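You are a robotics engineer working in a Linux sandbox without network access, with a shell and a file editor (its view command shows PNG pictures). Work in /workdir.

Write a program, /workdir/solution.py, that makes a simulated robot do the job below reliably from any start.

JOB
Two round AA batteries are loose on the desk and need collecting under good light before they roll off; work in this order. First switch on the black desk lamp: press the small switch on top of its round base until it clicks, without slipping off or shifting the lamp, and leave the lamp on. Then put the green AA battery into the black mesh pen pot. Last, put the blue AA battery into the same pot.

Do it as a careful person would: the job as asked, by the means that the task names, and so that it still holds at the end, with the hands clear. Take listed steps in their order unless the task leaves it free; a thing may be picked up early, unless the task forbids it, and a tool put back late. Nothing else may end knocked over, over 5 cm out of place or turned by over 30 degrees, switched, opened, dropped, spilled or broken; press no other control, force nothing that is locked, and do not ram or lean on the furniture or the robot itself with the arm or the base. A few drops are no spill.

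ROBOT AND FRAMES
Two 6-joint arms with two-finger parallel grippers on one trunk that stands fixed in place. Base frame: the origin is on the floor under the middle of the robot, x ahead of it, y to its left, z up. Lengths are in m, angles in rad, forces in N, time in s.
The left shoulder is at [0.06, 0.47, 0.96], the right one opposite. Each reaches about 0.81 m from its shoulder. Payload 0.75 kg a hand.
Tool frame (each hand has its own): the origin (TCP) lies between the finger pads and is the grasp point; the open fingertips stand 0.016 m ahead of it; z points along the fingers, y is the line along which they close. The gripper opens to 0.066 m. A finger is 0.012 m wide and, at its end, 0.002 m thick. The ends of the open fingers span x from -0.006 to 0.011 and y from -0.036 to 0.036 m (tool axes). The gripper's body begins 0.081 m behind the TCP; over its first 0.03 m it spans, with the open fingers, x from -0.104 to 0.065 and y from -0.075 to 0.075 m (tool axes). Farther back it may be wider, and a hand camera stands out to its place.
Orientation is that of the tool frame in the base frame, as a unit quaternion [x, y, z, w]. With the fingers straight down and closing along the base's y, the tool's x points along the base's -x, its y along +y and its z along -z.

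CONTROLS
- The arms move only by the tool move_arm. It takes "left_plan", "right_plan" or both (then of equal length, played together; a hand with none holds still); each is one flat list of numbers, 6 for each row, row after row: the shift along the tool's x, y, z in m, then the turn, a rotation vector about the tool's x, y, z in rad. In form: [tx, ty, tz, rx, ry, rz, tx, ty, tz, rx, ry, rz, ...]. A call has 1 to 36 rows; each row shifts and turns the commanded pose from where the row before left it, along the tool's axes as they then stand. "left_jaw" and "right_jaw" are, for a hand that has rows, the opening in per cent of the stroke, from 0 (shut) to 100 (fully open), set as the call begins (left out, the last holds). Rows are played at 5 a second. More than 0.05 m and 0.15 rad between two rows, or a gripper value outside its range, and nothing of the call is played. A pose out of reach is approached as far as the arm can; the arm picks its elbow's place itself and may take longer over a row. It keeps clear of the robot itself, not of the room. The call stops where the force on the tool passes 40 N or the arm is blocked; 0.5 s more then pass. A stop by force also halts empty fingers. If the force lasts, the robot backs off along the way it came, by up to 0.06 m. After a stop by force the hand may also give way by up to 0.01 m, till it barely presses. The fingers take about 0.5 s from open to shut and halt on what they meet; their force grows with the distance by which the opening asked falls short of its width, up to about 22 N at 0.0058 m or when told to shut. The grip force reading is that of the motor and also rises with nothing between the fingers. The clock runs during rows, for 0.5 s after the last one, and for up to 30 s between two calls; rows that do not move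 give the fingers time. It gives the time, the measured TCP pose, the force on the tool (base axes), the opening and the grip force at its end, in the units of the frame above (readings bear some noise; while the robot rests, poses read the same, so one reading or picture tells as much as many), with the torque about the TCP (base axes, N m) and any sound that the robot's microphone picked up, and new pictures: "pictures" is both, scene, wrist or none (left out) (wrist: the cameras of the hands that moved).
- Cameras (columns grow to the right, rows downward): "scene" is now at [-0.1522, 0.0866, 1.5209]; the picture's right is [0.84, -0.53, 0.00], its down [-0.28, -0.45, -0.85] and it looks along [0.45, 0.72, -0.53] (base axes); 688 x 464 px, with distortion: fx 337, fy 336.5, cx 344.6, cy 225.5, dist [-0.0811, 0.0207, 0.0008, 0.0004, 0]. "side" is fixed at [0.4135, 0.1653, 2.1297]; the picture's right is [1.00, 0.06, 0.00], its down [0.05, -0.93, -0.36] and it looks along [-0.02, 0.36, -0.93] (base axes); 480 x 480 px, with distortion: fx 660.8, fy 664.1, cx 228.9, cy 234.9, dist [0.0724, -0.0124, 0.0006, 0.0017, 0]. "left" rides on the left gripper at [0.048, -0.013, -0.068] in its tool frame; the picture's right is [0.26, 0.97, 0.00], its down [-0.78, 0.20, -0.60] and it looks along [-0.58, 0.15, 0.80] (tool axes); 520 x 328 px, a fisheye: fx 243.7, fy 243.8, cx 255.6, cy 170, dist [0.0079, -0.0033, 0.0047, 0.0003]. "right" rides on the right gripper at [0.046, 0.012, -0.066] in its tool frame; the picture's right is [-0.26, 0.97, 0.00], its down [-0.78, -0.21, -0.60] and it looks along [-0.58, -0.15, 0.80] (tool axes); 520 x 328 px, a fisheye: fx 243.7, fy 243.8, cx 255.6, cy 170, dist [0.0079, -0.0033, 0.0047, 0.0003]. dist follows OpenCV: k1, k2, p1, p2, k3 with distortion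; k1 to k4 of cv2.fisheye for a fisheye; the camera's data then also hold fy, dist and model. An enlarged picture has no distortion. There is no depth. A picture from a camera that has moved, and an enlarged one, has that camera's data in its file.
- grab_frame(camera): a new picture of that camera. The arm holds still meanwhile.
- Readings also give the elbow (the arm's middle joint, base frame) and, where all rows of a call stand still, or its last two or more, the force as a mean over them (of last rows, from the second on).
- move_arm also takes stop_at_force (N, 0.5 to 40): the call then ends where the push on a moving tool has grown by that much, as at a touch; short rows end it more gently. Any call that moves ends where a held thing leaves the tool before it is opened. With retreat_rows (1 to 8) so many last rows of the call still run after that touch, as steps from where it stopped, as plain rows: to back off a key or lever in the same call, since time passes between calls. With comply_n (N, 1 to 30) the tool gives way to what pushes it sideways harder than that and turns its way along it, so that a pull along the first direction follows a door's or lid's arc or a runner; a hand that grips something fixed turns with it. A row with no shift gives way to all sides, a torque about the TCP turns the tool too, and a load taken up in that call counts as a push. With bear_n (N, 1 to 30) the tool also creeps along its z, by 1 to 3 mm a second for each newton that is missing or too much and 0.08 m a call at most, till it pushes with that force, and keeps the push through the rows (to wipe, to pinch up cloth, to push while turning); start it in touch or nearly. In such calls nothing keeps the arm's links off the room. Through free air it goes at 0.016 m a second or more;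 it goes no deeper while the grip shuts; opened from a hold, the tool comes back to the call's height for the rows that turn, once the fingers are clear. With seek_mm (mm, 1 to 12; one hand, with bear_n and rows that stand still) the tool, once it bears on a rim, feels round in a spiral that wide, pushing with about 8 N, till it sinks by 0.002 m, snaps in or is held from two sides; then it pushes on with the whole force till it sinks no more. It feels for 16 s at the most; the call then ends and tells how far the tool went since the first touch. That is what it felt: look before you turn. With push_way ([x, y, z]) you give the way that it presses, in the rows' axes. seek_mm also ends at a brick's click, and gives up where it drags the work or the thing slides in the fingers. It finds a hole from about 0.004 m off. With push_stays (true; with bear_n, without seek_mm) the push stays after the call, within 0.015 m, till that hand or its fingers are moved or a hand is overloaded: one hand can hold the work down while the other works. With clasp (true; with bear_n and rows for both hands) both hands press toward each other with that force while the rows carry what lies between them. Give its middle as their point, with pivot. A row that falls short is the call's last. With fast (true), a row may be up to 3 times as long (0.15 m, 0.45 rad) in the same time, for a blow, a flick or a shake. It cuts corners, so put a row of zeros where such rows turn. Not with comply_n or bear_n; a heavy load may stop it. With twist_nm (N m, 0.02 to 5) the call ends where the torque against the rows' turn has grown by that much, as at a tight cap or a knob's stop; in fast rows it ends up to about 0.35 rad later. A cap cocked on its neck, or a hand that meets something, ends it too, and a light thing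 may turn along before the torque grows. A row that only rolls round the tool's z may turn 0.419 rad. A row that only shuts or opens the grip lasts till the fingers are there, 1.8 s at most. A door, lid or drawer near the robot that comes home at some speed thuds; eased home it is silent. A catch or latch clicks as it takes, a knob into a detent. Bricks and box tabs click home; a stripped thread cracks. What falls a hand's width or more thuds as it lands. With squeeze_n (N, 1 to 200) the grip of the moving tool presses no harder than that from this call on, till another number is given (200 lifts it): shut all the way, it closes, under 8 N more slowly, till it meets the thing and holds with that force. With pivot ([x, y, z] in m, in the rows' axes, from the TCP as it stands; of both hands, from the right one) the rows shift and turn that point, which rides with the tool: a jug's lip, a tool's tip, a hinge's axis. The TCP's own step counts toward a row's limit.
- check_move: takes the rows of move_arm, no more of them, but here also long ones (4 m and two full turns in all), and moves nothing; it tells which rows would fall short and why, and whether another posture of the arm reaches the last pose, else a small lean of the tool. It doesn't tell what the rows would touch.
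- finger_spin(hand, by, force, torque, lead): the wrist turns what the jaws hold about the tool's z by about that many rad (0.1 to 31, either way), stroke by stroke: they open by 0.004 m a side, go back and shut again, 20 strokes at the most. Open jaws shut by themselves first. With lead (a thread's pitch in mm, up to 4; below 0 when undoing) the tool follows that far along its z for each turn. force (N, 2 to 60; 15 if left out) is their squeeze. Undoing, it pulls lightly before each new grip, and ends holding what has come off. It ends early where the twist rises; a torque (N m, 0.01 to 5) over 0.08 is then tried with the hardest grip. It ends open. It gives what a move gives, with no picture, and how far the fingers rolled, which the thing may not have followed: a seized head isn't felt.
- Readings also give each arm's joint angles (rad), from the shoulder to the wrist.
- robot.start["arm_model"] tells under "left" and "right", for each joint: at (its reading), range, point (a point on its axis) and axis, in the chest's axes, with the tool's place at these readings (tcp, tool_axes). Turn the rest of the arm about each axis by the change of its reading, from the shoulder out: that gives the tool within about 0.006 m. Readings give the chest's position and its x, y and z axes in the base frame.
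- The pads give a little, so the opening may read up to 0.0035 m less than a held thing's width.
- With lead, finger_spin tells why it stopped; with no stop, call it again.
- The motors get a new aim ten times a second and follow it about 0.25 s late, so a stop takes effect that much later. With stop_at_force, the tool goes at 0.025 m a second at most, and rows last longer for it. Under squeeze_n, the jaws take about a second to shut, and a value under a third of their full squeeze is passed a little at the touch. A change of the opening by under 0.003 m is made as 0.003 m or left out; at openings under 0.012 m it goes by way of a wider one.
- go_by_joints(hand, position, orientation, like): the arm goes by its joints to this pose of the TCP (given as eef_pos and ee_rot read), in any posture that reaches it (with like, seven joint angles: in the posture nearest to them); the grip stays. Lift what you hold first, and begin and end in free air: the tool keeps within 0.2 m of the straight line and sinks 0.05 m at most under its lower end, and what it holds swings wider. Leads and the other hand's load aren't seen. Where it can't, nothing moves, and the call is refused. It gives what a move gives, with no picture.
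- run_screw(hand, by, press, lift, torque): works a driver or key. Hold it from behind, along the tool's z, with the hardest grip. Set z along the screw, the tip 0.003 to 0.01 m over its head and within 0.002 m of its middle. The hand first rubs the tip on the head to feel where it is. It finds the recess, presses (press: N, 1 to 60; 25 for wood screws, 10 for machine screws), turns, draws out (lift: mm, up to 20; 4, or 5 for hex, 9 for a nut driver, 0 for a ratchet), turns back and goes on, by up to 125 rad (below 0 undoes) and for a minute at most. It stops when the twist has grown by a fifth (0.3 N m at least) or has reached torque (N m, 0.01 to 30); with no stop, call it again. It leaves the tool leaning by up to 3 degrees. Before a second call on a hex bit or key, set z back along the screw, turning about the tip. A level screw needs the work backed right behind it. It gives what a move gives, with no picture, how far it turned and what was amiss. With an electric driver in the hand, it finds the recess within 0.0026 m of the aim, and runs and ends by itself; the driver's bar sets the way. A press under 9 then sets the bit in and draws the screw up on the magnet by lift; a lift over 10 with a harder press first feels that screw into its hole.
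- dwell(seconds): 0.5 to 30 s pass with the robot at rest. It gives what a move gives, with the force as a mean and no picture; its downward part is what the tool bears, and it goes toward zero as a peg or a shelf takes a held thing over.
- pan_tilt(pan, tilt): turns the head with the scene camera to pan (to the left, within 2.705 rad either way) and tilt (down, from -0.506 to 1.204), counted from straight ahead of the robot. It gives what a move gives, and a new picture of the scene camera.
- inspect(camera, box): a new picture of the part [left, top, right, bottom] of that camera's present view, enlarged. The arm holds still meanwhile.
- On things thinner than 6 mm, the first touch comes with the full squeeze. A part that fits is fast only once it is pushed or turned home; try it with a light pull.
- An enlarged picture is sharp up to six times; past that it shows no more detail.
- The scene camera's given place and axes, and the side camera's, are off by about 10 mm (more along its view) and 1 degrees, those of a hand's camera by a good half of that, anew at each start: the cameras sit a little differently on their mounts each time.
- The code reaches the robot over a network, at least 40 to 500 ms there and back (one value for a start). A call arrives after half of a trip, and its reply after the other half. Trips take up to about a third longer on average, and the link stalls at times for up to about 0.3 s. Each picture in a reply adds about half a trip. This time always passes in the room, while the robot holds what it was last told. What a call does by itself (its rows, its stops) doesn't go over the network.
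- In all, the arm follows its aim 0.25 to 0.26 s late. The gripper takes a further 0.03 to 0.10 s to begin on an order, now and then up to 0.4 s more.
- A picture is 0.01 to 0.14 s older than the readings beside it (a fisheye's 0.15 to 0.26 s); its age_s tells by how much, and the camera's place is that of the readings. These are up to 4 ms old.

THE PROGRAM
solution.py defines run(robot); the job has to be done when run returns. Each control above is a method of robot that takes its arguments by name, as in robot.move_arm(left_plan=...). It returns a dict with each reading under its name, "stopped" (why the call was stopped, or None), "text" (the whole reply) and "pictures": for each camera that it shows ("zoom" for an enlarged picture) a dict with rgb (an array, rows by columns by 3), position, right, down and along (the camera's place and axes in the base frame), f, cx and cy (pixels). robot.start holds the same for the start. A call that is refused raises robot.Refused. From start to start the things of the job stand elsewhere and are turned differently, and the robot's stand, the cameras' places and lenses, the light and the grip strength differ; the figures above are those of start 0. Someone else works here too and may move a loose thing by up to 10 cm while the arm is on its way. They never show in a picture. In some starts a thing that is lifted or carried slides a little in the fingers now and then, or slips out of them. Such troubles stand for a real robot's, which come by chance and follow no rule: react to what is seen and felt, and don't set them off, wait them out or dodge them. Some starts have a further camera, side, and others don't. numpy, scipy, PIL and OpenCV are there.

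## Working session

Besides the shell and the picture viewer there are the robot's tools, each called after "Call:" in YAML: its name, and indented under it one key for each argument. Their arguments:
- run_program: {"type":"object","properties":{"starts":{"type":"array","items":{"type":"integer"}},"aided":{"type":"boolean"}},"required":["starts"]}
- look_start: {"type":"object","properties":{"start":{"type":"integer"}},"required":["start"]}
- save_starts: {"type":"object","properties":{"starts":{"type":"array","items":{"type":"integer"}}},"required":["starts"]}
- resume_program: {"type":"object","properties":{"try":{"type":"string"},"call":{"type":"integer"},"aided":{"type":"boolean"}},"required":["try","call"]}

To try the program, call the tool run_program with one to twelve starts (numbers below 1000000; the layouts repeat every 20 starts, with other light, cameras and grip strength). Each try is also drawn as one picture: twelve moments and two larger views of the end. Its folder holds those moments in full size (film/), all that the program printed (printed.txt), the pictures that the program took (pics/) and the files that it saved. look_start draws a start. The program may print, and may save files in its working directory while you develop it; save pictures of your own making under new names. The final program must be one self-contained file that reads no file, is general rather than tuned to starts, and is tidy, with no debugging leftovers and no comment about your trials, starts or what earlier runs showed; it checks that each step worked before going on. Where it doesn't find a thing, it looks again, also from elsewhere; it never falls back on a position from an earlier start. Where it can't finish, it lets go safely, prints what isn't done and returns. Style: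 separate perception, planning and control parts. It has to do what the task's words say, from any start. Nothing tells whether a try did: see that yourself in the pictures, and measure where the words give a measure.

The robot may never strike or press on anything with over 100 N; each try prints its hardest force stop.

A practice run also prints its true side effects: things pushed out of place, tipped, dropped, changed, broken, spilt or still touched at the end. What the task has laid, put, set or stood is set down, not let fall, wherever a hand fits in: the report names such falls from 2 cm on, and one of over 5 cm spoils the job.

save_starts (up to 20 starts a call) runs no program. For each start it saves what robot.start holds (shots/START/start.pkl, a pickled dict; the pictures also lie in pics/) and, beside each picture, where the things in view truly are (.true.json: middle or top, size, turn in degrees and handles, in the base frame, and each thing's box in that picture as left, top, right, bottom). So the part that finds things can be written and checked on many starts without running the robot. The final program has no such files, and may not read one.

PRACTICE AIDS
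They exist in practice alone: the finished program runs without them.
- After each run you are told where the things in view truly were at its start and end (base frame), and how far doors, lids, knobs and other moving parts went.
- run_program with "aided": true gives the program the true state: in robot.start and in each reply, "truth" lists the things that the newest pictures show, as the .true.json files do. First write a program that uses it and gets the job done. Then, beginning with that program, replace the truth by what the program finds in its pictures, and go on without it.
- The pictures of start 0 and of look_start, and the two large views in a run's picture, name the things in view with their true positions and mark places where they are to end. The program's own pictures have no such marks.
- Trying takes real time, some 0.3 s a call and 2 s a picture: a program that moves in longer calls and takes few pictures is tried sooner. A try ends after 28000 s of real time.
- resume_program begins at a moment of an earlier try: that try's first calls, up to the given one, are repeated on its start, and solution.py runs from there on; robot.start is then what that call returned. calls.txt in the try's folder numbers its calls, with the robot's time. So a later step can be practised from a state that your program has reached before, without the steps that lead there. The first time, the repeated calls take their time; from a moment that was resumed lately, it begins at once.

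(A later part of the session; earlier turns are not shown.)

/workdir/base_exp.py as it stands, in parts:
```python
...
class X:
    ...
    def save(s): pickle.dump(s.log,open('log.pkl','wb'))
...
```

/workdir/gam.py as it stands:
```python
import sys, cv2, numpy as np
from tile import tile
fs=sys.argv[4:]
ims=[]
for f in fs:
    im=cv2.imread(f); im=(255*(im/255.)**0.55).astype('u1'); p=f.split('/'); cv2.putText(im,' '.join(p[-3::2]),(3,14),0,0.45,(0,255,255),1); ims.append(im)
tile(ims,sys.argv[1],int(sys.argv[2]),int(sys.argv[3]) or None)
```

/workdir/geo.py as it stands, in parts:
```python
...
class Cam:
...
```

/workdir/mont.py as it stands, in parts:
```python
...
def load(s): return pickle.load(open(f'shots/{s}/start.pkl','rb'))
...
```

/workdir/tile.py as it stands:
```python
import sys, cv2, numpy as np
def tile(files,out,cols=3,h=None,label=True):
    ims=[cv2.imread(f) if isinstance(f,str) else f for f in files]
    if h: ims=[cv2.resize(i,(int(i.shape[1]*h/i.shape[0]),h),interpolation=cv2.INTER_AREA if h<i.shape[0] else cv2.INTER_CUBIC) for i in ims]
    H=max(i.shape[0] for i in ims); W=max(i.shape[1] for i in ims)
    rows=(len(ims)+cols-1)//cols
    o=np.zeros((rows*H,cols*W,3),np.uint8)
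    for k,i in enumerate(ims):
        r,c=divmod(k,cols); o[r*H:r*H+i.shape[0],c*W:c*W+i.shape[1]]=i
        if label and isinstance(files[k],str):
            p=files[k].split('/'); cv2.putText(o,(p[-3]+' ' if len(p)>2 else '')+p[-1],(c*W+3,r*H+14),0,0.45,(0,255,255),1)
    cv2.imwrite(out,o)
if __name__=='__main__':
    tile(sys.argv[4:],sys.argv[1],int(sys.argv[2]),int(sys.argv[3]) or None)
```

```bash
cd /workdir; cut -c1-260 runs/007_start1/printed.txt | grep -v '^{' | head -120; ls runs/007_start1/pics/*.png | wc -l;  python3 gam.py /tmp/t.png 4 400 $(ls runs/007_start1/pics/*.png | tail -n +5 | head -12)
```

```text
right cmd [ 0.2647 -0.2041  1.0447] err mm [ 3.3  1.5 -3. ] rot deg [-0.8   0.8   0.11] F [10.0, 11.3, 5.1] w 0.066 None t 1.4
left cmd [0.28 0.4  1.08] err mm [ 0.6 -1.4 -2.4] rot deg [-0.46  0.69  0.  ] F [10.8, -3.4, 6.5] w 0.066 None t 4.2
right cmd [ 0.33 -0.3   0.9 ] err mm [0.8 2.9 5.3] rot deg [ 0.7  -0.45  0.23] F [-0.5, 1.1, 7.0] w 0.0 None t 6.6
right cmd [ 0.4632 -0.2308  0.8603] err mm [-0.8  1.7  5.6] rot deg [ 0.42 -0.44  0.29] F [-11.8, -5.3, 0.8] w 0.0 None t 9.7
right cmd [ 0.4639 -0.2321  0.8558] err mm [-0.3  2.1  6.2] rot deg [ 0.43 -0.17  0.3 ] F [-5.3, -2.3, 5.1] w 0.0 None t 10.5
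right cmd [ 0.4636 -0.2327  0.8545] err mm [1.1 3.1 7.6] rot deg [ 0.58 -0.46  0.16] F [-0.8, -0.1, 5.8] w 0.0 None t 11.3
right cmd [ 0.4625 -0.2336  0.853 ] err mm [0.8 3.5 7.5] rot deg [ 0.57 -0.5   0.31] F [3.1, 1.9, 6.0] w 0.0 None t 12.1
right cmd [ 0.5132 -0.1808  0.8403] err mm [-1.7 -1.   5.4] rot deg [ 0.44 -0.25 -0.09] F [-11.7, -7.3, 2.1] w 0.0 None t 13.6
right cmd [ 0.5146 -0.1799  0.836 ] err mm [-2.3 -1.   4.1] rot deg [0.11 0.09 0.13] F [-11.6, -7.7, 4.5] w 0.0 None t 14.4
right cmd [ 0.5132 -0.1808  0.8153] err mm [1.4 1.9 7.7] rot deg [ 0.35 -0.2   0.17] F [-1.9, -1.1, 5.3] w 0.0 None t 15.5
right cmd [ 0.5122 -0.1822  0.8091] err mm [1.6 3.1 8.6] rot deg [ 0.44 -0.4   0.15] F [2.2, 2.4, 6.2] w 0.0 None t 16.4
right cmd [ 0.5117 -0.1836  0.8072] err mm [1.9 3.5 8.6] rot deg [ 0.42 -0.44  0.29] F [1.6, 1.6, 5.7] w 0.0 None t 17.2
right cmd [ 0.5117 -0.1836  0.8042] err mm [1.6 3.4 8.8] rot deg [ 0.47 -0.54  0.28] F [2.8, 1.9, 6.0] w 0.0 None t 18.4
right cmd [ 0.5117 -0.1836  0.8012] err mm [1.9 3.6 9.8] rot deg [ 0.47 -0.54  0.28] F [1.1, 2.2, 6.9] w 0.0 None t 19.2
right cmd [ 0.5117 -0.1836  0.7982] err mm [1.9 3.6 9.4] rot deg [ 0.49 -0.53  0.18] F [3.5, 2.3, 5.4] w 0.0 None t 20.0
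right cmd [ 0.5117 -0.1836  0.7952] err mm [1.6 3.5 9.1] rot deg [ 0.55 -0.39  0.21] F [2.2, 1.5, 5.7] w 0.0 None t 20.8
right cmd [ 0.5117 -0.1836  0.7922] err mm [1.6 3.3 9.3] rot deg [ 0.49 -0.53  0.18] F [2.2, 2.0, 6.5] w 0.0 None t 21.6
right cmd [ 0.5117 -0.1836  0.7892] err mm [1.6 3.3 9.5] rot deg [ 0.47 -0.54  0.28] F [1.5, 2.1, 6.3] w 0.0 None t 22.4
right cmd [ 0.5117 -0.1836  0.7862] err mm [ 2.2  3.4 12.4] rot deg [ 0.51 -0.64  0.27] F [0.4, 0.4, 8.0] w 0.0 None t 23.2
right cmd [ 0.5117 -0.1836  0.7832] err mm [ 2.6  3.5 15.2] rot deg [ 0.88 -0.88  0.23] F [-1.8, -1.1, 15.0] w 0.0 None t 24.0
right cmd [ 0.5117 -0.1836  0.7802] err mm [ 2.9  3.7 18.2] rot deg [ 0.92 -0.99  0.22] F [-9.0, -6.4, 19.3] w 0.0 None t 24.8
right cmd [ 0.5117 -0.1836  0.7772] err mm [ 3.2  3.9 21.1] rot deg [ 1.09 -1.03  0.13] F [-9.2, -7.9, 23.0] w 0.0 None t 25.6
right cmd [ 0.5117 -0.1836  0.7742] err mm [ 3.4  4.1 24.1] rot deg [ 1.11 -1.15  0.22] F [-12.3, -9.8, 25.7] w 0.0 None t 26.4
right cmd [ 0.5117 -0.1836  0.7712] err mm [ 3.7  4.1 27. ] rot deg [ 1.19 -1.27  0.15] F [-18.1, -12.4, 30.1] w 0.0 None t 27.3
right cmd [ 0.5132 -0.1808  0.8403] err mm [ -4.4  -2.2 -16.4] rot deg [-0.77  1.65  0.07] F [-0.8, -1.6, -8.5] w 0.0 None t 28.8
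int angles: [0.524, 0.553, 0.0, 1.667, 0.265, 0.494, -0.466]
right_elbow: [0.24, -0.3659, 1.1841]
right joints allow a turn about the tool's z of: [3.491, -2.618]
chest position: [-0.0002, 0.0001, 0.9601]
chest axes: [[1.0, 0.0, 0.0], [0.0, 1.0, 0.0], [0.0, 0.0, 1.0]]
head pan, tilt: [-0.099, 0.801]
right cmd [ 0.33 -0.3   0.9 ] err mm [ 1.8  2.4 -1.4] rot deg [0.19 0.13 0.26] F [10.6, 7.5, -5.5] w 0.0 None t 31.0
right cmd [ 0.24 -0.47  1.05] err mm [-1.8  3.  -5.3] rot deg [1.15 0.57 0.34] F [3.1, 0.6, -6.8] w 0.0 None t 33.4
left cmd [0.32  0.079 0.887] err mm [0.9 2.5 4.9] rot deg [-0.16 -0.01  0.49] F [-9.8, 15.6, -1.9] w 0.046 None t 36.8
left cmd [0.3193 0.077  0.8831] err mm [0.9 1.7 5.6] rot deg [-0.01  0.16  0.24] F [-8.3, 13.2, 0.5] w 0.046 None t 37.6
left cmd [0.3191 0.0772 0.8817] err mm [1.3 1.4 6.3] rot deg [-0.01  0.16  0.24] F [-5.2, 9.1, 2.9] w 0.046 None t 38.4
left cmd [0.3188 0.0776 0.8809] err mm [ 1.9 -0.2  6.9] rot deg [-0.31 -0.19  0.24] F [2.2, -0.6, 5.2] w 0.046 None t 39.2
left cmd [0.32  0.079 0.812] err mm [ 1.6 -2.9  7.9] rot deg [-0.47 -0.2   0.24] F [2.4, -3.5, 6.1] w 0.046 None t 40.7
left cmd [0.3187 0.0813 0.8057] err mm [ 1.4 -2.9  7.4] rot deg [-0.47 -0.2   0.08] F [1.6, -4.3, 6.1] w 0.046 None t 41.5
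left cmd [0.3186 0.0818 0.8048] err mm [ 1.1 -2.7  7.4] rot deg [-0.4  -0.11  0.08] F [2.2, -4.5, 5.1] w 0.046 None t 42.3
left cmd [0.32  0.079 0.762] err mm [ 0.8 -1.2 15.5] rot deg [-0.24 -0.1  -0.24] F [6.2, -8.1, 2.7] w 0.0464 stopped in row 2 (left hand): the force on the tool changed by as much as was asked; the commanded pose now lies on the row's line, as far along as the
 position: [-0.0003, 0.0001, 0.9601]
chest axes: [[1.0, 0.0, 0.0001], [0.0, 1.0, 0.0], [-0.0001, 0.0, 1.0]]
head pan, tilt: [-0.099, 0.801]
stopped in row 2 (left hand): the force on the tool changed by as much as was asked; the commanded pose now lies on the row's line, as far along as the tool got
left cmd [0.3208 0.0778 0.7775] err mm [-0.8  1.   0. ] rot deg [-0.09  0.07 -0.08] F [0.0, 0.0, -1.5] w 0.046 None t 45.9
left cmd [0.3208 0.0778 0.7795] err mm [-0.8  1.5 -2.1] rot deg [ 0.16  0.01 -0.08] F [5.4, -8.5, -0.3] w 0.013 None t 47.5
32.7
left cmd [0.32  0.079 0.927] err mm [ -3.8   5.1 -15.8] rot deg [ 1.32  0.83 -0.08] F [-1.0, 0.5, -7.7] w 0.013 None t 49.4
left cmd [0.4917 0.0642 0.9141] err mm [-3.2  4.8  2.3] rot deg [ 0.18  0.57 -0.48] F [-18.1, 15.7, -2.2] w 0.013 None t 51.1
left cmd [0.4943 0.0603 0.9123] err mm [-0.6  4.7  2.8] rot deg [-0.25  0.25 -0.16] F [-19.9, 18.0, -4.2] w 0.013 None t 52.0
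left cmd [0.4928 0.0597 0.9115] err mm [0.9 4.6 3.3] rot deg [-0.19  0.12  0.  ] F [-4.3, 5.7, 1.7] w 0.013 None t 52.8
left cmd [0.4912 0.0596 0.9109] err mm [0.6 3.6 1.4] rot deg [-0.09  0.33 -0.11] F [8.8, -7.3, 5.4] w 0.013 None t 53.6
left cmd [0.4917 0.0642 0.8541] err mm [-0.6 -0.7  7.6] rot deg [-0.38 -0.06 -0.04] F [3.2, -3.8, 4.6] w 0.013 None t 55.0
left cmd [0.4923 0.0647 0.848 ] err mm [-1.5 -0.4  7.5] rot deg [-0.38 -0.06 -0.04] F [3.5, -3.7, 6.1] w 0.013 None t 55.8
left cmd [0.493  0.0646 0.8469] err mm [-2.5 -0.   6.9] rot deg [-0.34  0.04 -0.05] F [0.3, -0.3, 5.0] w 0.013 None t 56.6
left cmd [0.494  0.0643 0.8471] err mm [-3.7  0.6  4.7] rot deg [-0.25  0.27 -0.02] F [-10.8, 8.9, 1.6] w 0.013 None t 57.4
left cmd [0.494  0.0643 0.8471] err mm [-2.7  0.3  4.3] rot deg [-0.5  -0.    0.09] F [4.5, -4.7, 3.9] w 0.021 None t 59.3
nt angles: [-0.009, -0.6, 0.0, 2.152, 0.019, 1.597, -0.01]
right_elbow: [-0.0598, -0.4691, 1.2409]
left joints allow a turn about the tool's z of: [2.967, -2.967]
chest position: [-0.0002, 0.0001, 0.9601]
chest axes: [[1.0, 0.0, 0.0], [0.0, 1.0, 0.0], [0.0, 0.0, 1.0]]
head pan, tilt: [-0.099, 0.801]
left cmd [0.4917 0.0642 0.9341] err mm [ -3.8   4.5 -23.8] rot deg [ 0.97  1.77 -0.06] F [-0.6, 0.2, -7.6] w 0.021 None t 60.5
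left cmd [0.386 0.014 0.887] err mm [0.2 3.3 4.5] rot deg [-0.4  -0.33 -0.01] F [-12.5, 17.3, -1.9] w 0.046 None t 62.4
left cmd [0.3858 0.0114 0.8834] err mm [-0.2  4.7  3.8] rot deg [-0.2  -0.16  0.1 ] F [-16.1, 22.8, -3.5] w 0.046 None t 63.2
left cmd [0.3862 0.0097 0.8832] err mm [-0.3  3.8  3.6] rot deg [-0.2  -0.16  0.1 ] F [-16.9, 23.5, -2.7] w 0.046 None t 64.0
left cmd [0.386 0.014 0.812] err mm [-0.9  0.1  7.2] rot deg [-0.49 -0.53  0.1 ] F [2.7, -4.7, 5.7] w 0.046 None t 65.6
left cmd [0.3867 0.0139 0.8062] err mm [-0.7  0.7  7.3] rot deg [-0.44 -0.43  0.2 ] F [2.6, -3.6, 5.1] w 0.046 None t 66.4
left cmd [0.3867 0.0134 0.805 ] err mm [-0.4  1.   7. ] rot deg [-0.49 -0.54  0.2 ] F [1.8, -4.0, 5.7] w 0.046 None t 67.2
left cmd [0.386 0.014 0.762] err mm [ 0.6 -0.2 16. ] rot deg [-0.7  -0.44 -0.01] F [-4.8, 9.1, -0.3] w 0.0459 stopped in row 2 (left hand): the force on the tool changed by as much as was asked; the commanded pose now lies on the row's line, as far along as th
]
chest position: [-0.0002, 0.0001, 0.9601]
chest axes: [[1.0, 0.0, 0.0], [0.0, 1.0, 0.0], [0.0, 0.0, 1.0]]
head pan, tilt: [-0.099, 0.801]
stopped in row 2 (left hand): the force on the tool changed by as much as was asked; the commanded pose now lies on the row's line, as far along as the tool got
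left cmd [0.3866 0.0138 0.778 ] err mm [0.1 0.  0.1] rot deg [-0.7  -0.44 -0.01] F [-5.6, 6.8, 0.0] w 0.046 None t 70.8
left cmd [0.3866 0.0138 0.78  ] err mm [-0.8  0.  -1.2] rot deg [-0.6  -0.23 -0.01] F [1.0, -0.7, 0.5] w 0.013 None t 72.4
32.9
left cmd [0.386 0.014 0.927] err mm [ -2.3   3.6 -18.6] rot deg [ 0.74  0.55 -0.01] F [-1.3, 0.6, -7.5] w 0.013 None t 74.3
left cmd [0.4917 0.0642 0.9141] err mm [ -3.6   1.3 -15.5] rot deg [0.36 0.9  0.03] F [21.0, -21.0, -0.4] w 0.013 None t 75.9
left cmd [0.4947 0.0631 0.9265] err mm [ -5.2   2.4 -18.5] rot deg [0.2  0.84 0.13] F [-2.9, 2.4, -9.7] w 0.013 None t 76.7
left cmd [0.4964 0.0621 0.9314] err mm [ -5.1   2.3 -13.8] rot deg [0.01 0.67 0.12] F [-5.2, 4.7, -7.9] w 0.013 None t 77.5
left cmd [0.4968 0.0619 0.9286] err mm [ -5.2   2.7 -10.3] rot deg [-0.03  0.56  0.13] F [-4.3, 2.4, -5.5] w 0.013 None t 78.3
left cmd [0.4917 0.0642 0.9041] err mm [-2.3  2.4 -8.8] rot deg [-0.03  0.56  0.13] F [18.1, -16.9, 0.1] w 0.013 None t 79.4
left cmd [0.4936 0.0622 0.9111] err mm [ -3.6   3.3 -10.3] rot deg [-0.06  0.44 -0.01] F [-7.5, 6.6, -6.9] w 0.013 None t 80.2
left cmd [0.495  0.0612 0.9138] err mm [-3.5  2.7 -6.5] rot deg [-0.3   0.16 -0.01] F [-9.5, 9.9, -6.3] w 0.013 None t 81.0
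left cmd [0.4952 0.0614 0.9112] err mm [-3.5  2.4 -3.6] rot deg [-0.3   0.16 -0.01] F [-9.5, 9.0, -3.7] w 0.013 None t 81.8
left cmd [0.4952 0.0614 0.9112] err mm [-2.6  2.  -3.4] rot deg [-0.65 -0.08  0.04] F [10.7, -10.1, 1.8] w 0.021 None t 83.8
-0.009, -0.6, 0.0, 2.152, 0.019, 1.597, -0.01]
right_elbow: [-0.0598, -0.4691, 1.2409]
left joints allow a turn about the tool's z of: [2.967, -2.967]
chest position: [-0.0002, 0.0001, 0.9601]
chest axes: [[1.0, 0.0, 0.0], [0.0, 1.0, 0.0], [0.0, 0.0, 1.0]]
head pan, tilt: [-0.099, 0.801]
heard: thud
left cmd [0.4917 0.0642 0.9341] err mm [ -3.9   3.5 -16.9] rot deg [0.36 0.9  0.03] F [-1.5, 2.4, -9.1] w 0.021 None t 84.7
left cmd [0.28 0.4  1.08] err mm [-3.2  3.6 -6.8] rot deg [-1.49 -0.8   0.  ] F [10.3, -4.2, 4.6] w 0.021 None t 88.6
39
```

View /tmp/t.png

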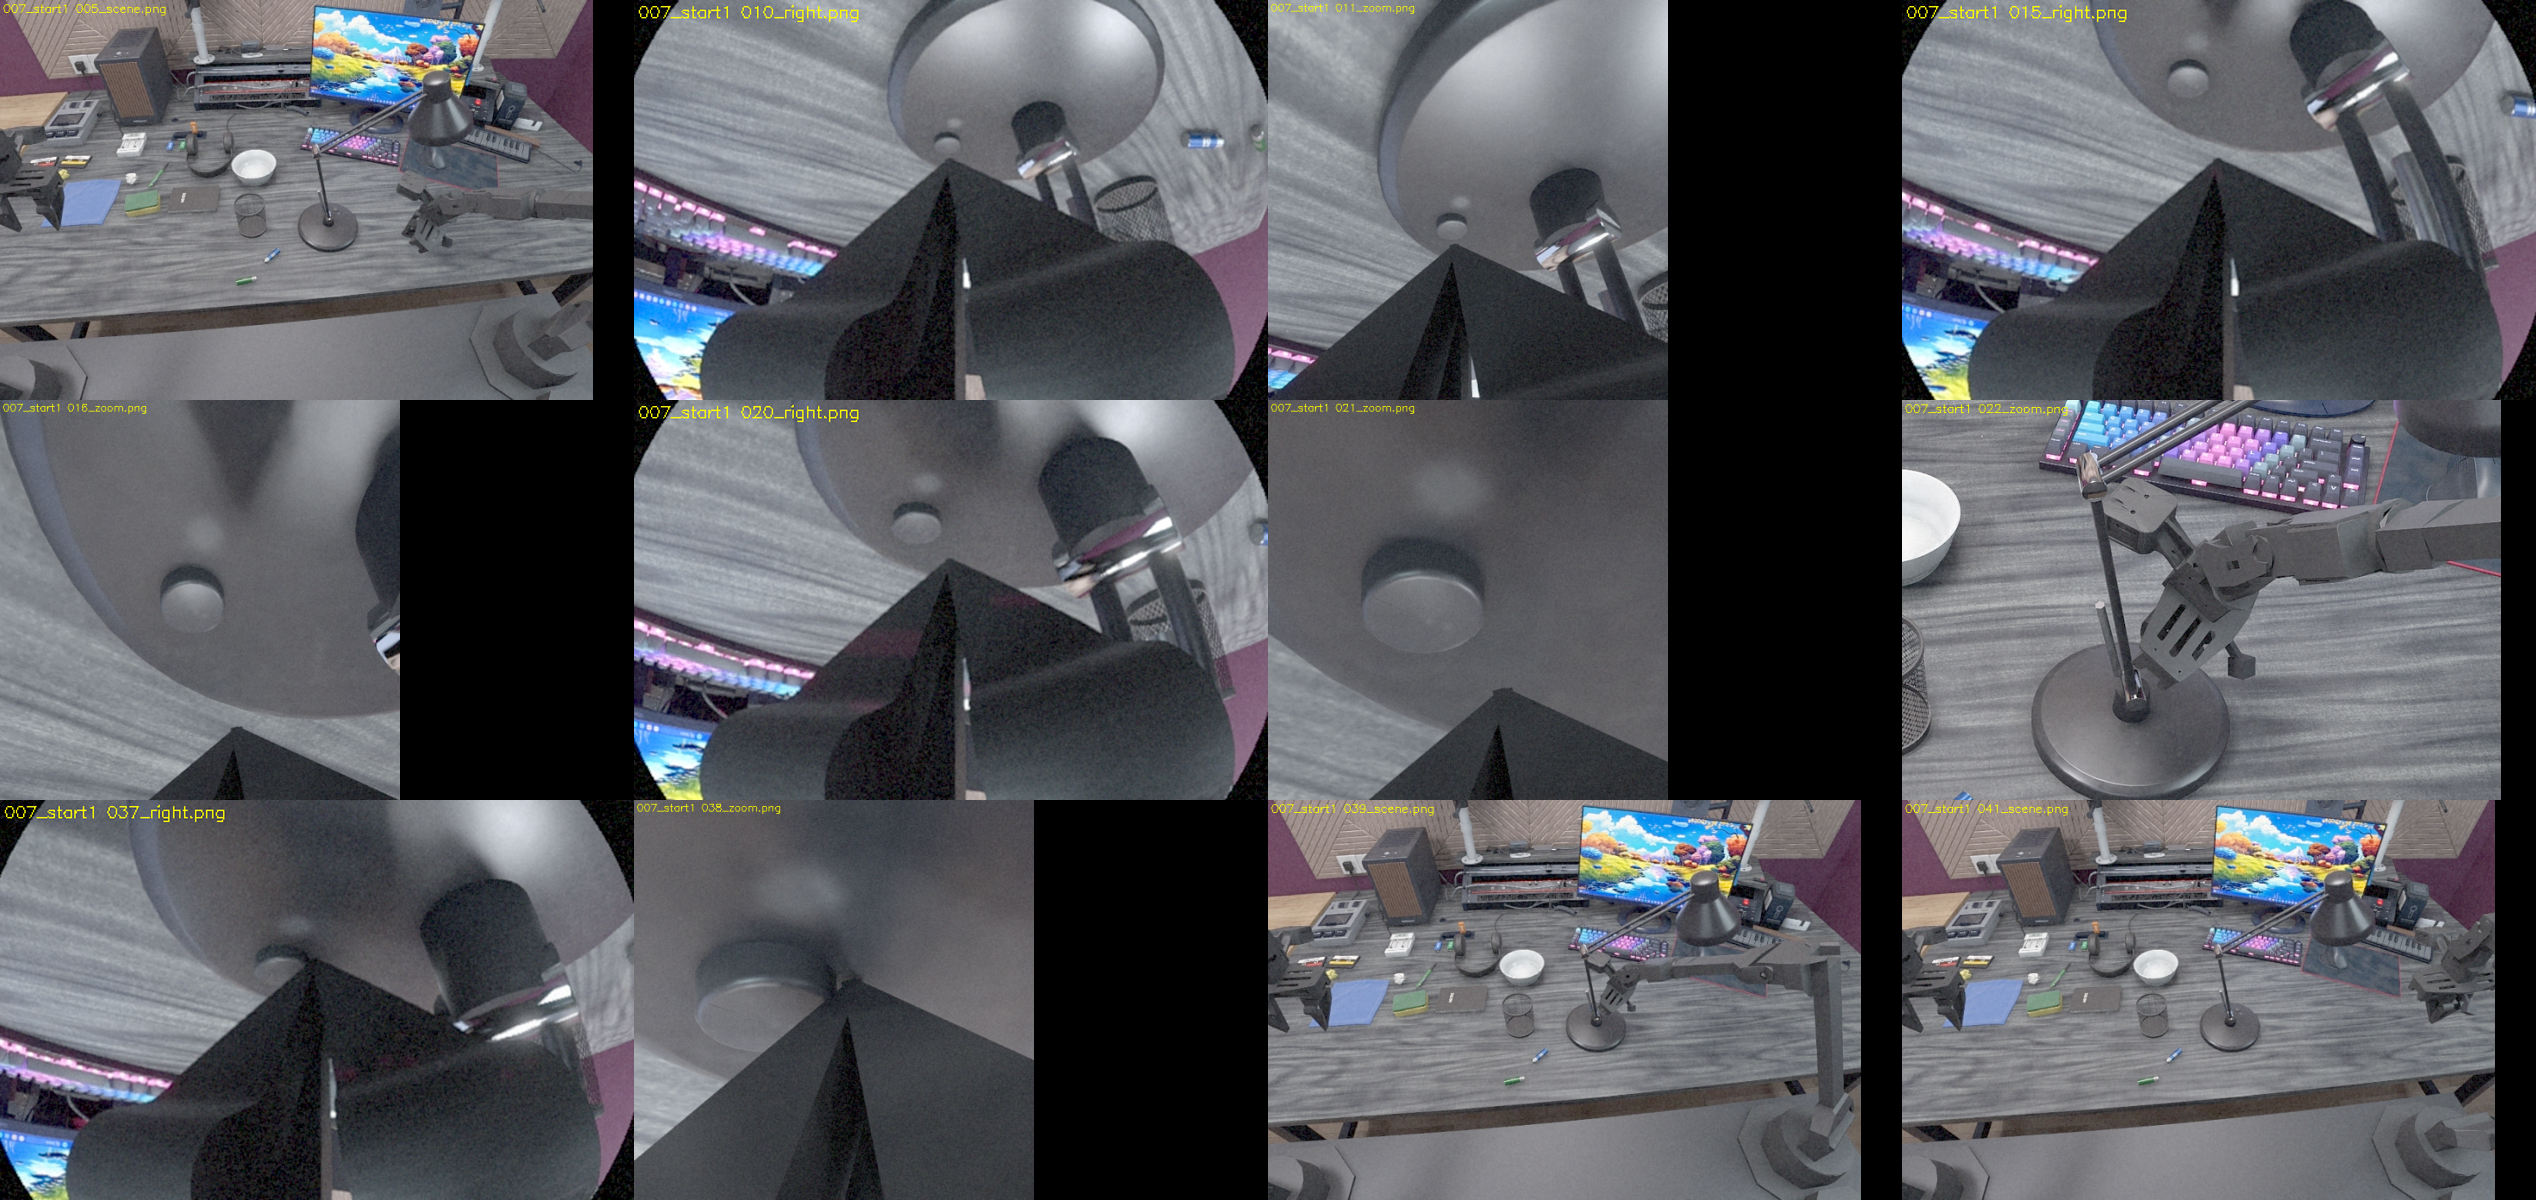

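```bash
cd /workdir; python3 gam.py /tmp/t.png 4 330 $(ls runs/007_start1/pics/*.png | tail -n +17 | sed -n '1,11p;23p')
cat > g3.py <<'E'
from geo import *
import pickle
ims=[]
for s in range(0,12):
    d=pickle.load(open(f'shots/{s}/start.pkl','rb'))
    o=''
    for h in('left','right'):
        c=Cam(d['pictures'][h]); R=Rot.from_quat(d[h+'_ee_rot']).as_matrix(); p=np.array(d[h+'_eef_pos'])
        o+=f"{R.T@(c.p-p)} {R.T@c.R[:,2]} {c.K[:2,2]} "
    if s<4: print(o)
    ims.append((255*(d['pictures']['left']['rgb'][90:200,140:380,::-1]/255.)**0.55).astype('u1'))
from tile import tile
tile(ims,'/tmp/t2.png',4,165)
E
python3 g3.py; python3 -c "
import cv2,numpy as np
a=cv2.imread('/tmp/t.png');b=cv2.imread('/tmp/t2.png');W=max(a.shape[1],b.shape[1])
cv2.imwrite('/tmp/t.png',np.vstack([np.pad(i,((0,0),(0,W-i.shape[1]),(0,0))) for i in(a,b)]))"
```

```text
[ 0.0475 -0.0134 -0.0677] [-0.5764  0.1531  0.8027] [255.6 170. ] [ 0.0464  0.0119 -0.0665] [-0.5763 -0.1522  0.8029] [255.6 170. ] 
[ 0.0483 -0.0124 -0.0678] [-0.5756  0.1533  0.8032] [255.6 170. ] [ 0.0476  0.0125 -0.0685] [-0.5752 -0.1515  0.8038] [255.6 170. ] 
[ 0.0482 -0.0133 -0.0678] [-0.5786  0.1549  0.8008] [255.6 170. ] [ 0.0478  0.0123 -0.0681] [-0.5789 -0.1519  0.8011] [255.6 170. ] 
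[ 0.0474 -0.0136 -0.0679] [-0.5775  0.1524  0.8021] [255.6 170. ] [ 0.0471  0.0126 -0.0683] [-0.5759 -0.1545  0.8028] [255.6 170. ] 
```

View /tmp/t.png

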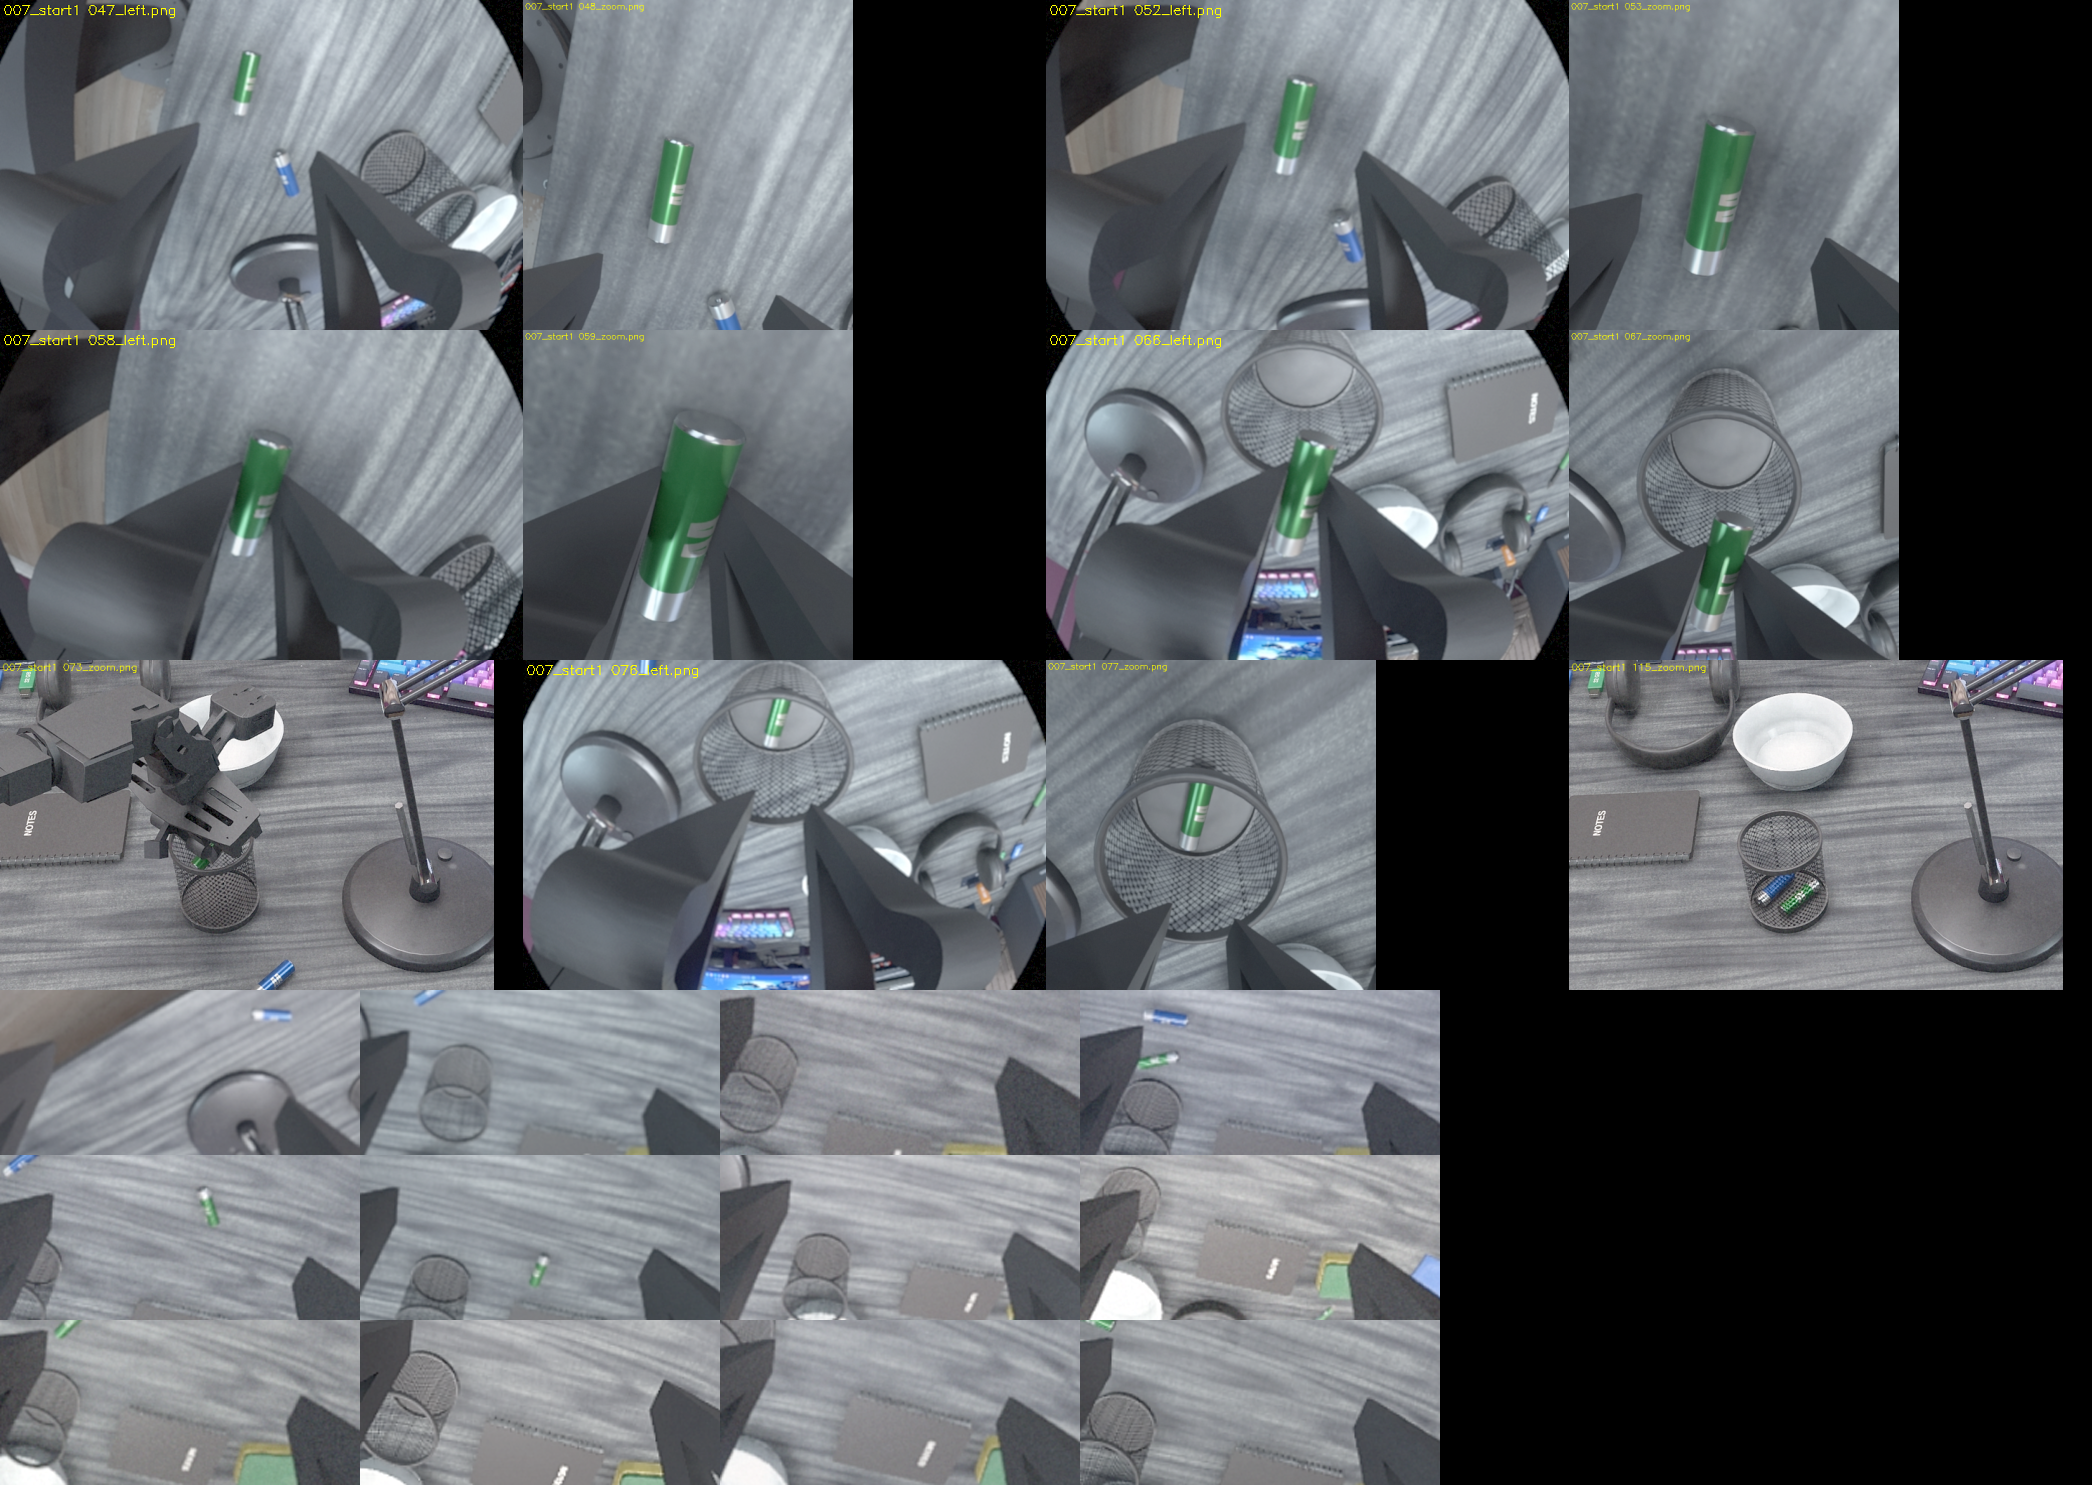

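```bash
cd /workdir; mkdir -p src; cat > kin.py <<'E'
import numpy as np
from scipy.spatial.transform import Rotation as Rot
def rot(axis,a):
    a=np.asarray(a,float); v=np.zeros(a.shape+(3,)); v[...,axis]=a
    return Rot.from_rotvec(v.reshape(-1,3)).as_matrix().reshape(a.shape+(3,3))
TOOL=np.array([[0,0,1.],[0,1,0],[-1,0,0]])
L1,L2,L3=0.30585,0.3,0.1997
def ik(S,p,R):
    w=p-L3*R[:,2]-S; r=np.hypot(w[0],w[1]); d=np.linalg.norm(w)
    q1=np.arctan2(w[1],w[0]); el=np.arctan2(w[2],r)
    a=np.arccos((L1**2+d*d-L2**2)/(2*L1*d)); b=np.arccos((L2**2+d*d-L1**2)/(2*L2*d))
    a1=np.pi/2-el-a; a2=b-el
    M=(rot(2,q1)@rot(1,a2)).T@R@TOOL.T
    return np.array([q1,a1-0.196,a2-(a1-0.196)+np.pi/2,np.arctan2(M[1,0],-M[2,0]),np.arccos(M[0,0]),np.arctan2(M[0,1],M[0,2])])
E
cat > g4.py <<'E'
from kin import *
import pickle,sys
np.set_printoptions(precision=1,suppress=True,linewidth=200,sign=' ',floatmode='fixed')
for run in sys.argv[1:]:
  L=pickle.load(open(f'runs/{run}/log.pkl','rb'))
  prev={}
  for e in L:
    if e[0]!='go': continue
    _,h,p,R,r=e; S=np.array([0.06,0.47 if h=='left' else -0.47,0.96])
    qc=ik(S,p,R); qm=ik(S,np.array(r[h+'_eef_pos']),Rot.from_quat(r[h+'_ee_rot']).as_matrix())
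    j=np.array(r[h+'_joint angles'])[[0,1,3,4,5,6]]*([-1,1,1,-1,1,-1] if h=='left' else 1)
    if h in prev and not r['stopped']:
        print(h[0],'dcmd',' '.join(f'{v:6.0f}' for v in (qc-prev[h][0])*1000),'| err',' '.join(f'{v:5.0f}' for v in (j-qc)*1000),'| mdl',' '.join(f'{v:2.0f}' for v in (qm-j)*1000))
    prev[h]=(qc,qm)
E
python3 g4.py 005_start1 | head -20; python3 g4.py 007_start1 | awk 'NR<14 || (NR>22 && NR<60)'
```

```text
r dcmd      0      0      0      0      0      0 | err    -4    21   -13     3    12    -7 | mdl  1 -0  1 -1 -1  2
r dcmd      0      0      0      0      0      0 | err    -4    21   -13     3    12    -7 | mdl  1 -1  1 -1 -1  2
r dcmd      0      0      0      0      0      0 | err    -2    21   -13     3    12    -7 | mdl -1 -1  2 -1 -1  2
r dcmd   -915   -513    324      0    189   -915 | err    -2     6    -5    12    -1    -2 | mdl  1  0 -2  0 -1  2
l dcmd   -940    834   -526      0   -307   -940 | err    13   -17    14    -7    -2    15 | mdl -1 -0  0  0 -0 -1
l dcmd      9     10    -16      0      6      9 | err     5   -13    10    -7    -3     5 | mdl  0  1 -2  0  1 -0
l dcmd      9     10    -16      0      6      9 | err     3   -15    12    -7    -5     3 | mdl -0  1  0  0  1 -1
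l dcmd     -9    -10     16      0     -6     -9 | err     9    -5    -4    -7     1    12 | mdl  1  1 -1  0  2 -1
l dcmd     -9    -10     16      0     -6     -9 | err     8     5    -7    -7     7    10 | mdl -1 -0  1  2 -3 -2
l dcmd      6    -14     21      0     -8      6 | err     2    19    -7    -7     7     4 | mdl -0 -0  1 -0 -3 -1
l dcmd      7    -13     21      0     -7      7 | err     0    27   -13    -7    10     0 | mdl  1 -1  1  0 -0  0
l dcmd     -7     13    -21      0      7     -7 | err     7    14     5    -7     2     9 | mdl -0 -1 -1  1 -0 -3
l dcmd     -6     14    -21      0      8     -6 | err     8    -2     7    -7    -0    10 | mdl -0  1  0  2  0 -1
l dcmd      0     -4    -11      0     15      0 | err     6     2     2    -7     1     8 | mdl -0 -1  3  2 -4 -1
l dcmd      0     -4    -11      0     15     -0 | err     5     6     3    -7     1     8 | mdl -1  0  2  2 -1 -3
l dcmd      0      4     11      0    -15      0 | err     5     2    -9    -7    13     8 | mdl -0 -0  2  2 -2 -2
l dcmd      0      4     11      0    -15      0 | err     5    -2   -13    -7    12     6 | mdl  1  1 -1  0 -0  1
l dcmd      0      0      0      0      0      0 | err     3     0    -7    -2     7     5 | mdl -1 -2  1  2 -2 -3
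l dcmd      0      0      0      0      0   1571 | err     1     0     1    -0    -4    -2 | mdl  1 -2  2 -1 -2 -1
r dcmd   -444   -132    751    346  -1064  -1510 | err     4   -11    -7    10     7    -5 | mdl -2  0  0  3 -0 -4
r dcmd      3    517   -509      2     -8     -0 | err     2   -15     4     7     2    -9 | mdl  1  1 -1  1  0  0
r dcmd     -4     10      4     14    -11    -18 | err     3   -13    -5     3    13    -1 | mdl -1  1  2  4 -2 -5
r dcmd     -1      2      3      5     -4     -6 | err     4   -14    -6     3    10    -1 | mdl -1  1 -0  2 -2 -0
r dcmd     -1     -1      7      6     -6     -7 | err     3   -11    -9     3    11    -1 | mdl  1 -1  2  3 -4 -3
r dcmd     54    206   -306   -114     82    164 | err    -3   -18    14     7    -3    -8 | mdl  1  0  0  2  0  1
r dcmd      0     13     -5      3     -7     -4 | err    -1   -15    10     4     6    -2 | mdl  0  1 -1  1  0 -3
r dcmd     -0     37     18     30    -52    -34 | err     1   -12    -8    -3    15     3 | mdl -1  0 -1  5 -0 -4
r dcmd     -2      9     10     14    -17    -16 | err     3   -11    -9     0    11     2 | mdl -0 -1 -0 -1  0  2
r dcmd     -2      1      6      7     -6     -9 | err     3   -12    -9     0    12     1 | mdl -0 -0 -1 -0  0 -0
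r dcmd      0      6      1      5     -7     -6 | err     3   -14    -9    -0    12    -1 | mdl -0  0  2  1 -3 -0
r dcmd      0      6      1      5     -7     -6 | err     3   -15   -10     1    14     1 | mdl -0  1  1 -2 -2  1
r dcmd      0      6      1      5     -7     -6 | err     3   -13    -8     2    11    -0 | mdl  0 -1  0 -4 -1  4
r dcmd      4   -139    -30   -126    160    140 | err     1    29     5     5    -1    -3 | mdl -2 -0 -0  2  1 -3
r dcmd    -52   -733    801     87    -53   -132 | err     2    14    -7    12    -4   -12 | mdl -1 -1 -1  4  0 -4
r dcmd   -471   -390   -322   -346   1156    595 | err    -5    -0    17    21    -7   -10 | mdl -0  1  0 -1 -1 -1
l dcmd   -676    901   -446      0   -455    738 | err     5   -13     4    -2     6    -2 | mdl  0  1 -0  1  1 -1
l dcmd     -4      9     -1      0     -8     -4 | err     5    -9    -3    -2    16     2 | mdl  0 -1 -2 -1 -0 -1
l dcmd     -0      1      3      0     -4     -0 | err     5    -9    -8    -2    18     2 | mdl  0  1 -0 -1  0 -0
l dcmd     -0     -0      3      0     -3     -0 | err     4    -7   -12    -2    14     2 | mdl -1 -2  2  2 -2 -3
l dcmd      4    107     70      0   -177      4 | err    -0   -10   -13    -2    15    -2 | mdl  0  1  0  0 -1 -1
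l dcmd      0      4     17      0    -22      0 | err    -0    -9   -11    -2    13    -1 | mdl  0 -1 -0  0 -1  1
l dcmd      0      0      3      0     -3      0 | err    -1    -9   -10    -2    15    -2 | mdl  1 -1 -1 -1 -0  1
l dcmd      0    -28     -9      0     38      0 | err    -0    -4     5    -2    -2     3 | mdl  1 -0  2 -0 -2  0
l dcmd      0     -4     -0      0      4     -0 | err    -0     0     7    -0    -6     3 | mdl -0  1 -1  2  1 -3
l dcmd     -0   -227   -148      0    376     -0 | err    -0    14    32    -0   -19     1 | mdl -1 -1  3  1 -1 -1
l dcmd    230    289   -431     -0   -119   -430 | err     5   -21    29    -9     2    16 | mdl -1  2 -3  1  1 -1
l dcmd     -2     22    -35      1     12     -2 | err     7   -18    24   -10    -6    12 | mdl  1 -0 -0  0  1  0
l dcmd     -3     -3      8      1     -5     -3 | err     9   -13    14    -8     1    14 | mdl -0 -1  1  2 -2 -4
l dcmd     -2     -5     11      1     -6     -2 | err     7    -8    10    -9     3    12 | mdl  0 -0 -1  1 -1 -1
l dcmd      7     40    120     -2   -160      7 | err     0   -12     0    -7     8     5 | mdl -1 -0 -2  2  0 -3
l dcmd      1      7      7     -0    -15      2 | err    -1   -16     5    -7     6     3 | mdl  0 -0  0  2 -1 -2
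l dcmd      1      4     -3     -0     -0      1 | err     0   -17    10    -6     5     3 | mdl -2 -1  1  1 -1 -1
l dcmd      1      4     -8     -0      4      1 | err    -1   -18    18    -6     1     2 | mdl -1  0 -0 -1  0 -1
l dcmd      0      0      0      0      0      0 | err    -1   -16    19    -9    -6     4 | mdl -0 -2  2  3 -2 -4
l dcmd     -3    -79   -150      1    229     -3 | err     4    16    47    -9   -25     7 | mdl  0 -2  2 -2 -3 -0
l dcmd   -196    119    -85      0    227   -112 | err     4   -26    33     2   -16     4 | mdl -1  0  0 -1 -0 -1
l dcmd     -3     13    -13      0     -0     -3 | err     4   -27    37     2   -13     3 | mdl  0 -2  4 -2 -3 -1
l dcmd     -1      9    -16      0      7     -1 | err     3   -25    35     2   -16     2 | mdl  0 -0  0 -2  1  0
l dcmd      4     52    142      0   -194      4 | err    -1   -21    17    -0    -6    -3 | mdl -1 -3  4  3 -3 -2
l dcmd      1     10      0      0    -10      1 | err     0   -24    22    -0    -8    -4 | mdl -1  0 -1  2 -0 -1
l dcmd     -0      3     -3      0     -1     -0 | err     1   -25    25    -0   -11    -3 | mdl -1 -1  0  3 -1 -2
l dcmd      1    -25     -7      0     32      1 | err     0   -12    23    -0   -24     2 | mdl -0  0  2 -1 -3 -1
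l dcmd      0     -3     -1      0      4     -0 | err     0    -9    21    -2   -23     2 | mdl -1 -0  2 -1 -2 -1
l dcmd     -1   -134   -242      0    376     -1 | err     1    -4    69    -2   -48     0 | mdl -1 -1  2  2 -3  0
l dcmd    196   -100    250     -0   -412    112 | err    -2     7    34    -7   -26    -0 | mdl  1  1  2  1 -2 -0
l dcmd      2      7    -55     -1     48      2 | err    -2    -3    66    -6   -46    -0 | mdl  1 -1  1 -1 -4 -2
l dcmd      1      8    -32     -0     23      1 | err    -1   -14    68    -6   -46    -0 | mdl -0  1 -0 -1 -1 -2
l dcmd      0      3      4     -0     -7      0 | err    -1   -16    62    -6   -39    -0 | mdl  0 -0  2 -1 -2 -2
l dcmd     -3    -12    104      1    -92     -3 | err     2    -2    33    -9   -24     3 | mdl  0 -0  0  1 -0 -1
```

```bash
cd /workdir; cat >> kin.py <<'E'
def fk(S,q):
    R1=rot(2,q[0]); Ru=R1@rot(1,q[1]+0.196); Rf=R1@rot(1,q[1]+q[2]-np.pi/2)
    e=S+L1*Ru[:,2]; w=e+L2*Rf[:,0]; R4=Rf@rot(0,q[3]); R5=R4@rot(1,q[4]); R=R5@rot(0,q[5])@TOOL
    p=w+L3*R[:,2]
    ax=np.array([[0,0,1],R1[:,1],R1[:,1],Rf[:,0],R4[:,1],R5[:,0]]); pt=np.array([S,S,e,w,w,w])
    return p,R,np.c_[np.cross(ax,p-pt),ax].T
E
cat > g5.py <<'E'
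from kin import *
import pickle,sys
from PIL import Image, ImageDraw
E=[];T=[]
for run in sys.argv[1:]:
  for e in pickle.load(open(f'runs/{run}/log.pkl','rb')):
    if e[0]!='go': continue
    _,h,p,R,r=e; S=np.array([0.06,0.47 if h=='left' else -0.47,0.96])
    if r['stopped']: continue
    qc=ik(S,p,R); j=np.array(r[h+'_joint angles'])[[0,1,3,4,5,6]]*([-1,1,1,-1,1,-1] if h=='left' else 1)
    J=fk(S,j)[2]; E.append(j-qc); T.append(J.T@np.r_[r[h+'_force'],r[h+'_ft_torque']])
E=np.array(E);T=np.array(T)
im=Image.new('RGB',(1200,600),'white'); d=ImageDraw.Draw(im)
for k in range(6):
    ox,oy=(k%3)*400+200,(k//3)*300+150; sx=180/abs(E[:,k]).max(); sy=130/abs(T[:,k]).max()
    d.line([ox-190,oy,ox+190,oy],'gray'); d.line([ox,oy-140,ox,oy+140],'gray'); d.text((ox-190,oy-140),f'j{k} emax {abs(E[:,k]).max():.3f} tmax {abs(T[:,k]).max():.2f}','black')
    for a,b in zip(E[:,k],T[:,k]): d.ellipse([ox+a*sx-2,oy-b*sy-2,ox+a*sx+2,oy-b*sy+2],'red')
im.save('/tmp/t.png')
E
python3 g5.py 005_start1 007_start1
```

```text
(no output)
```

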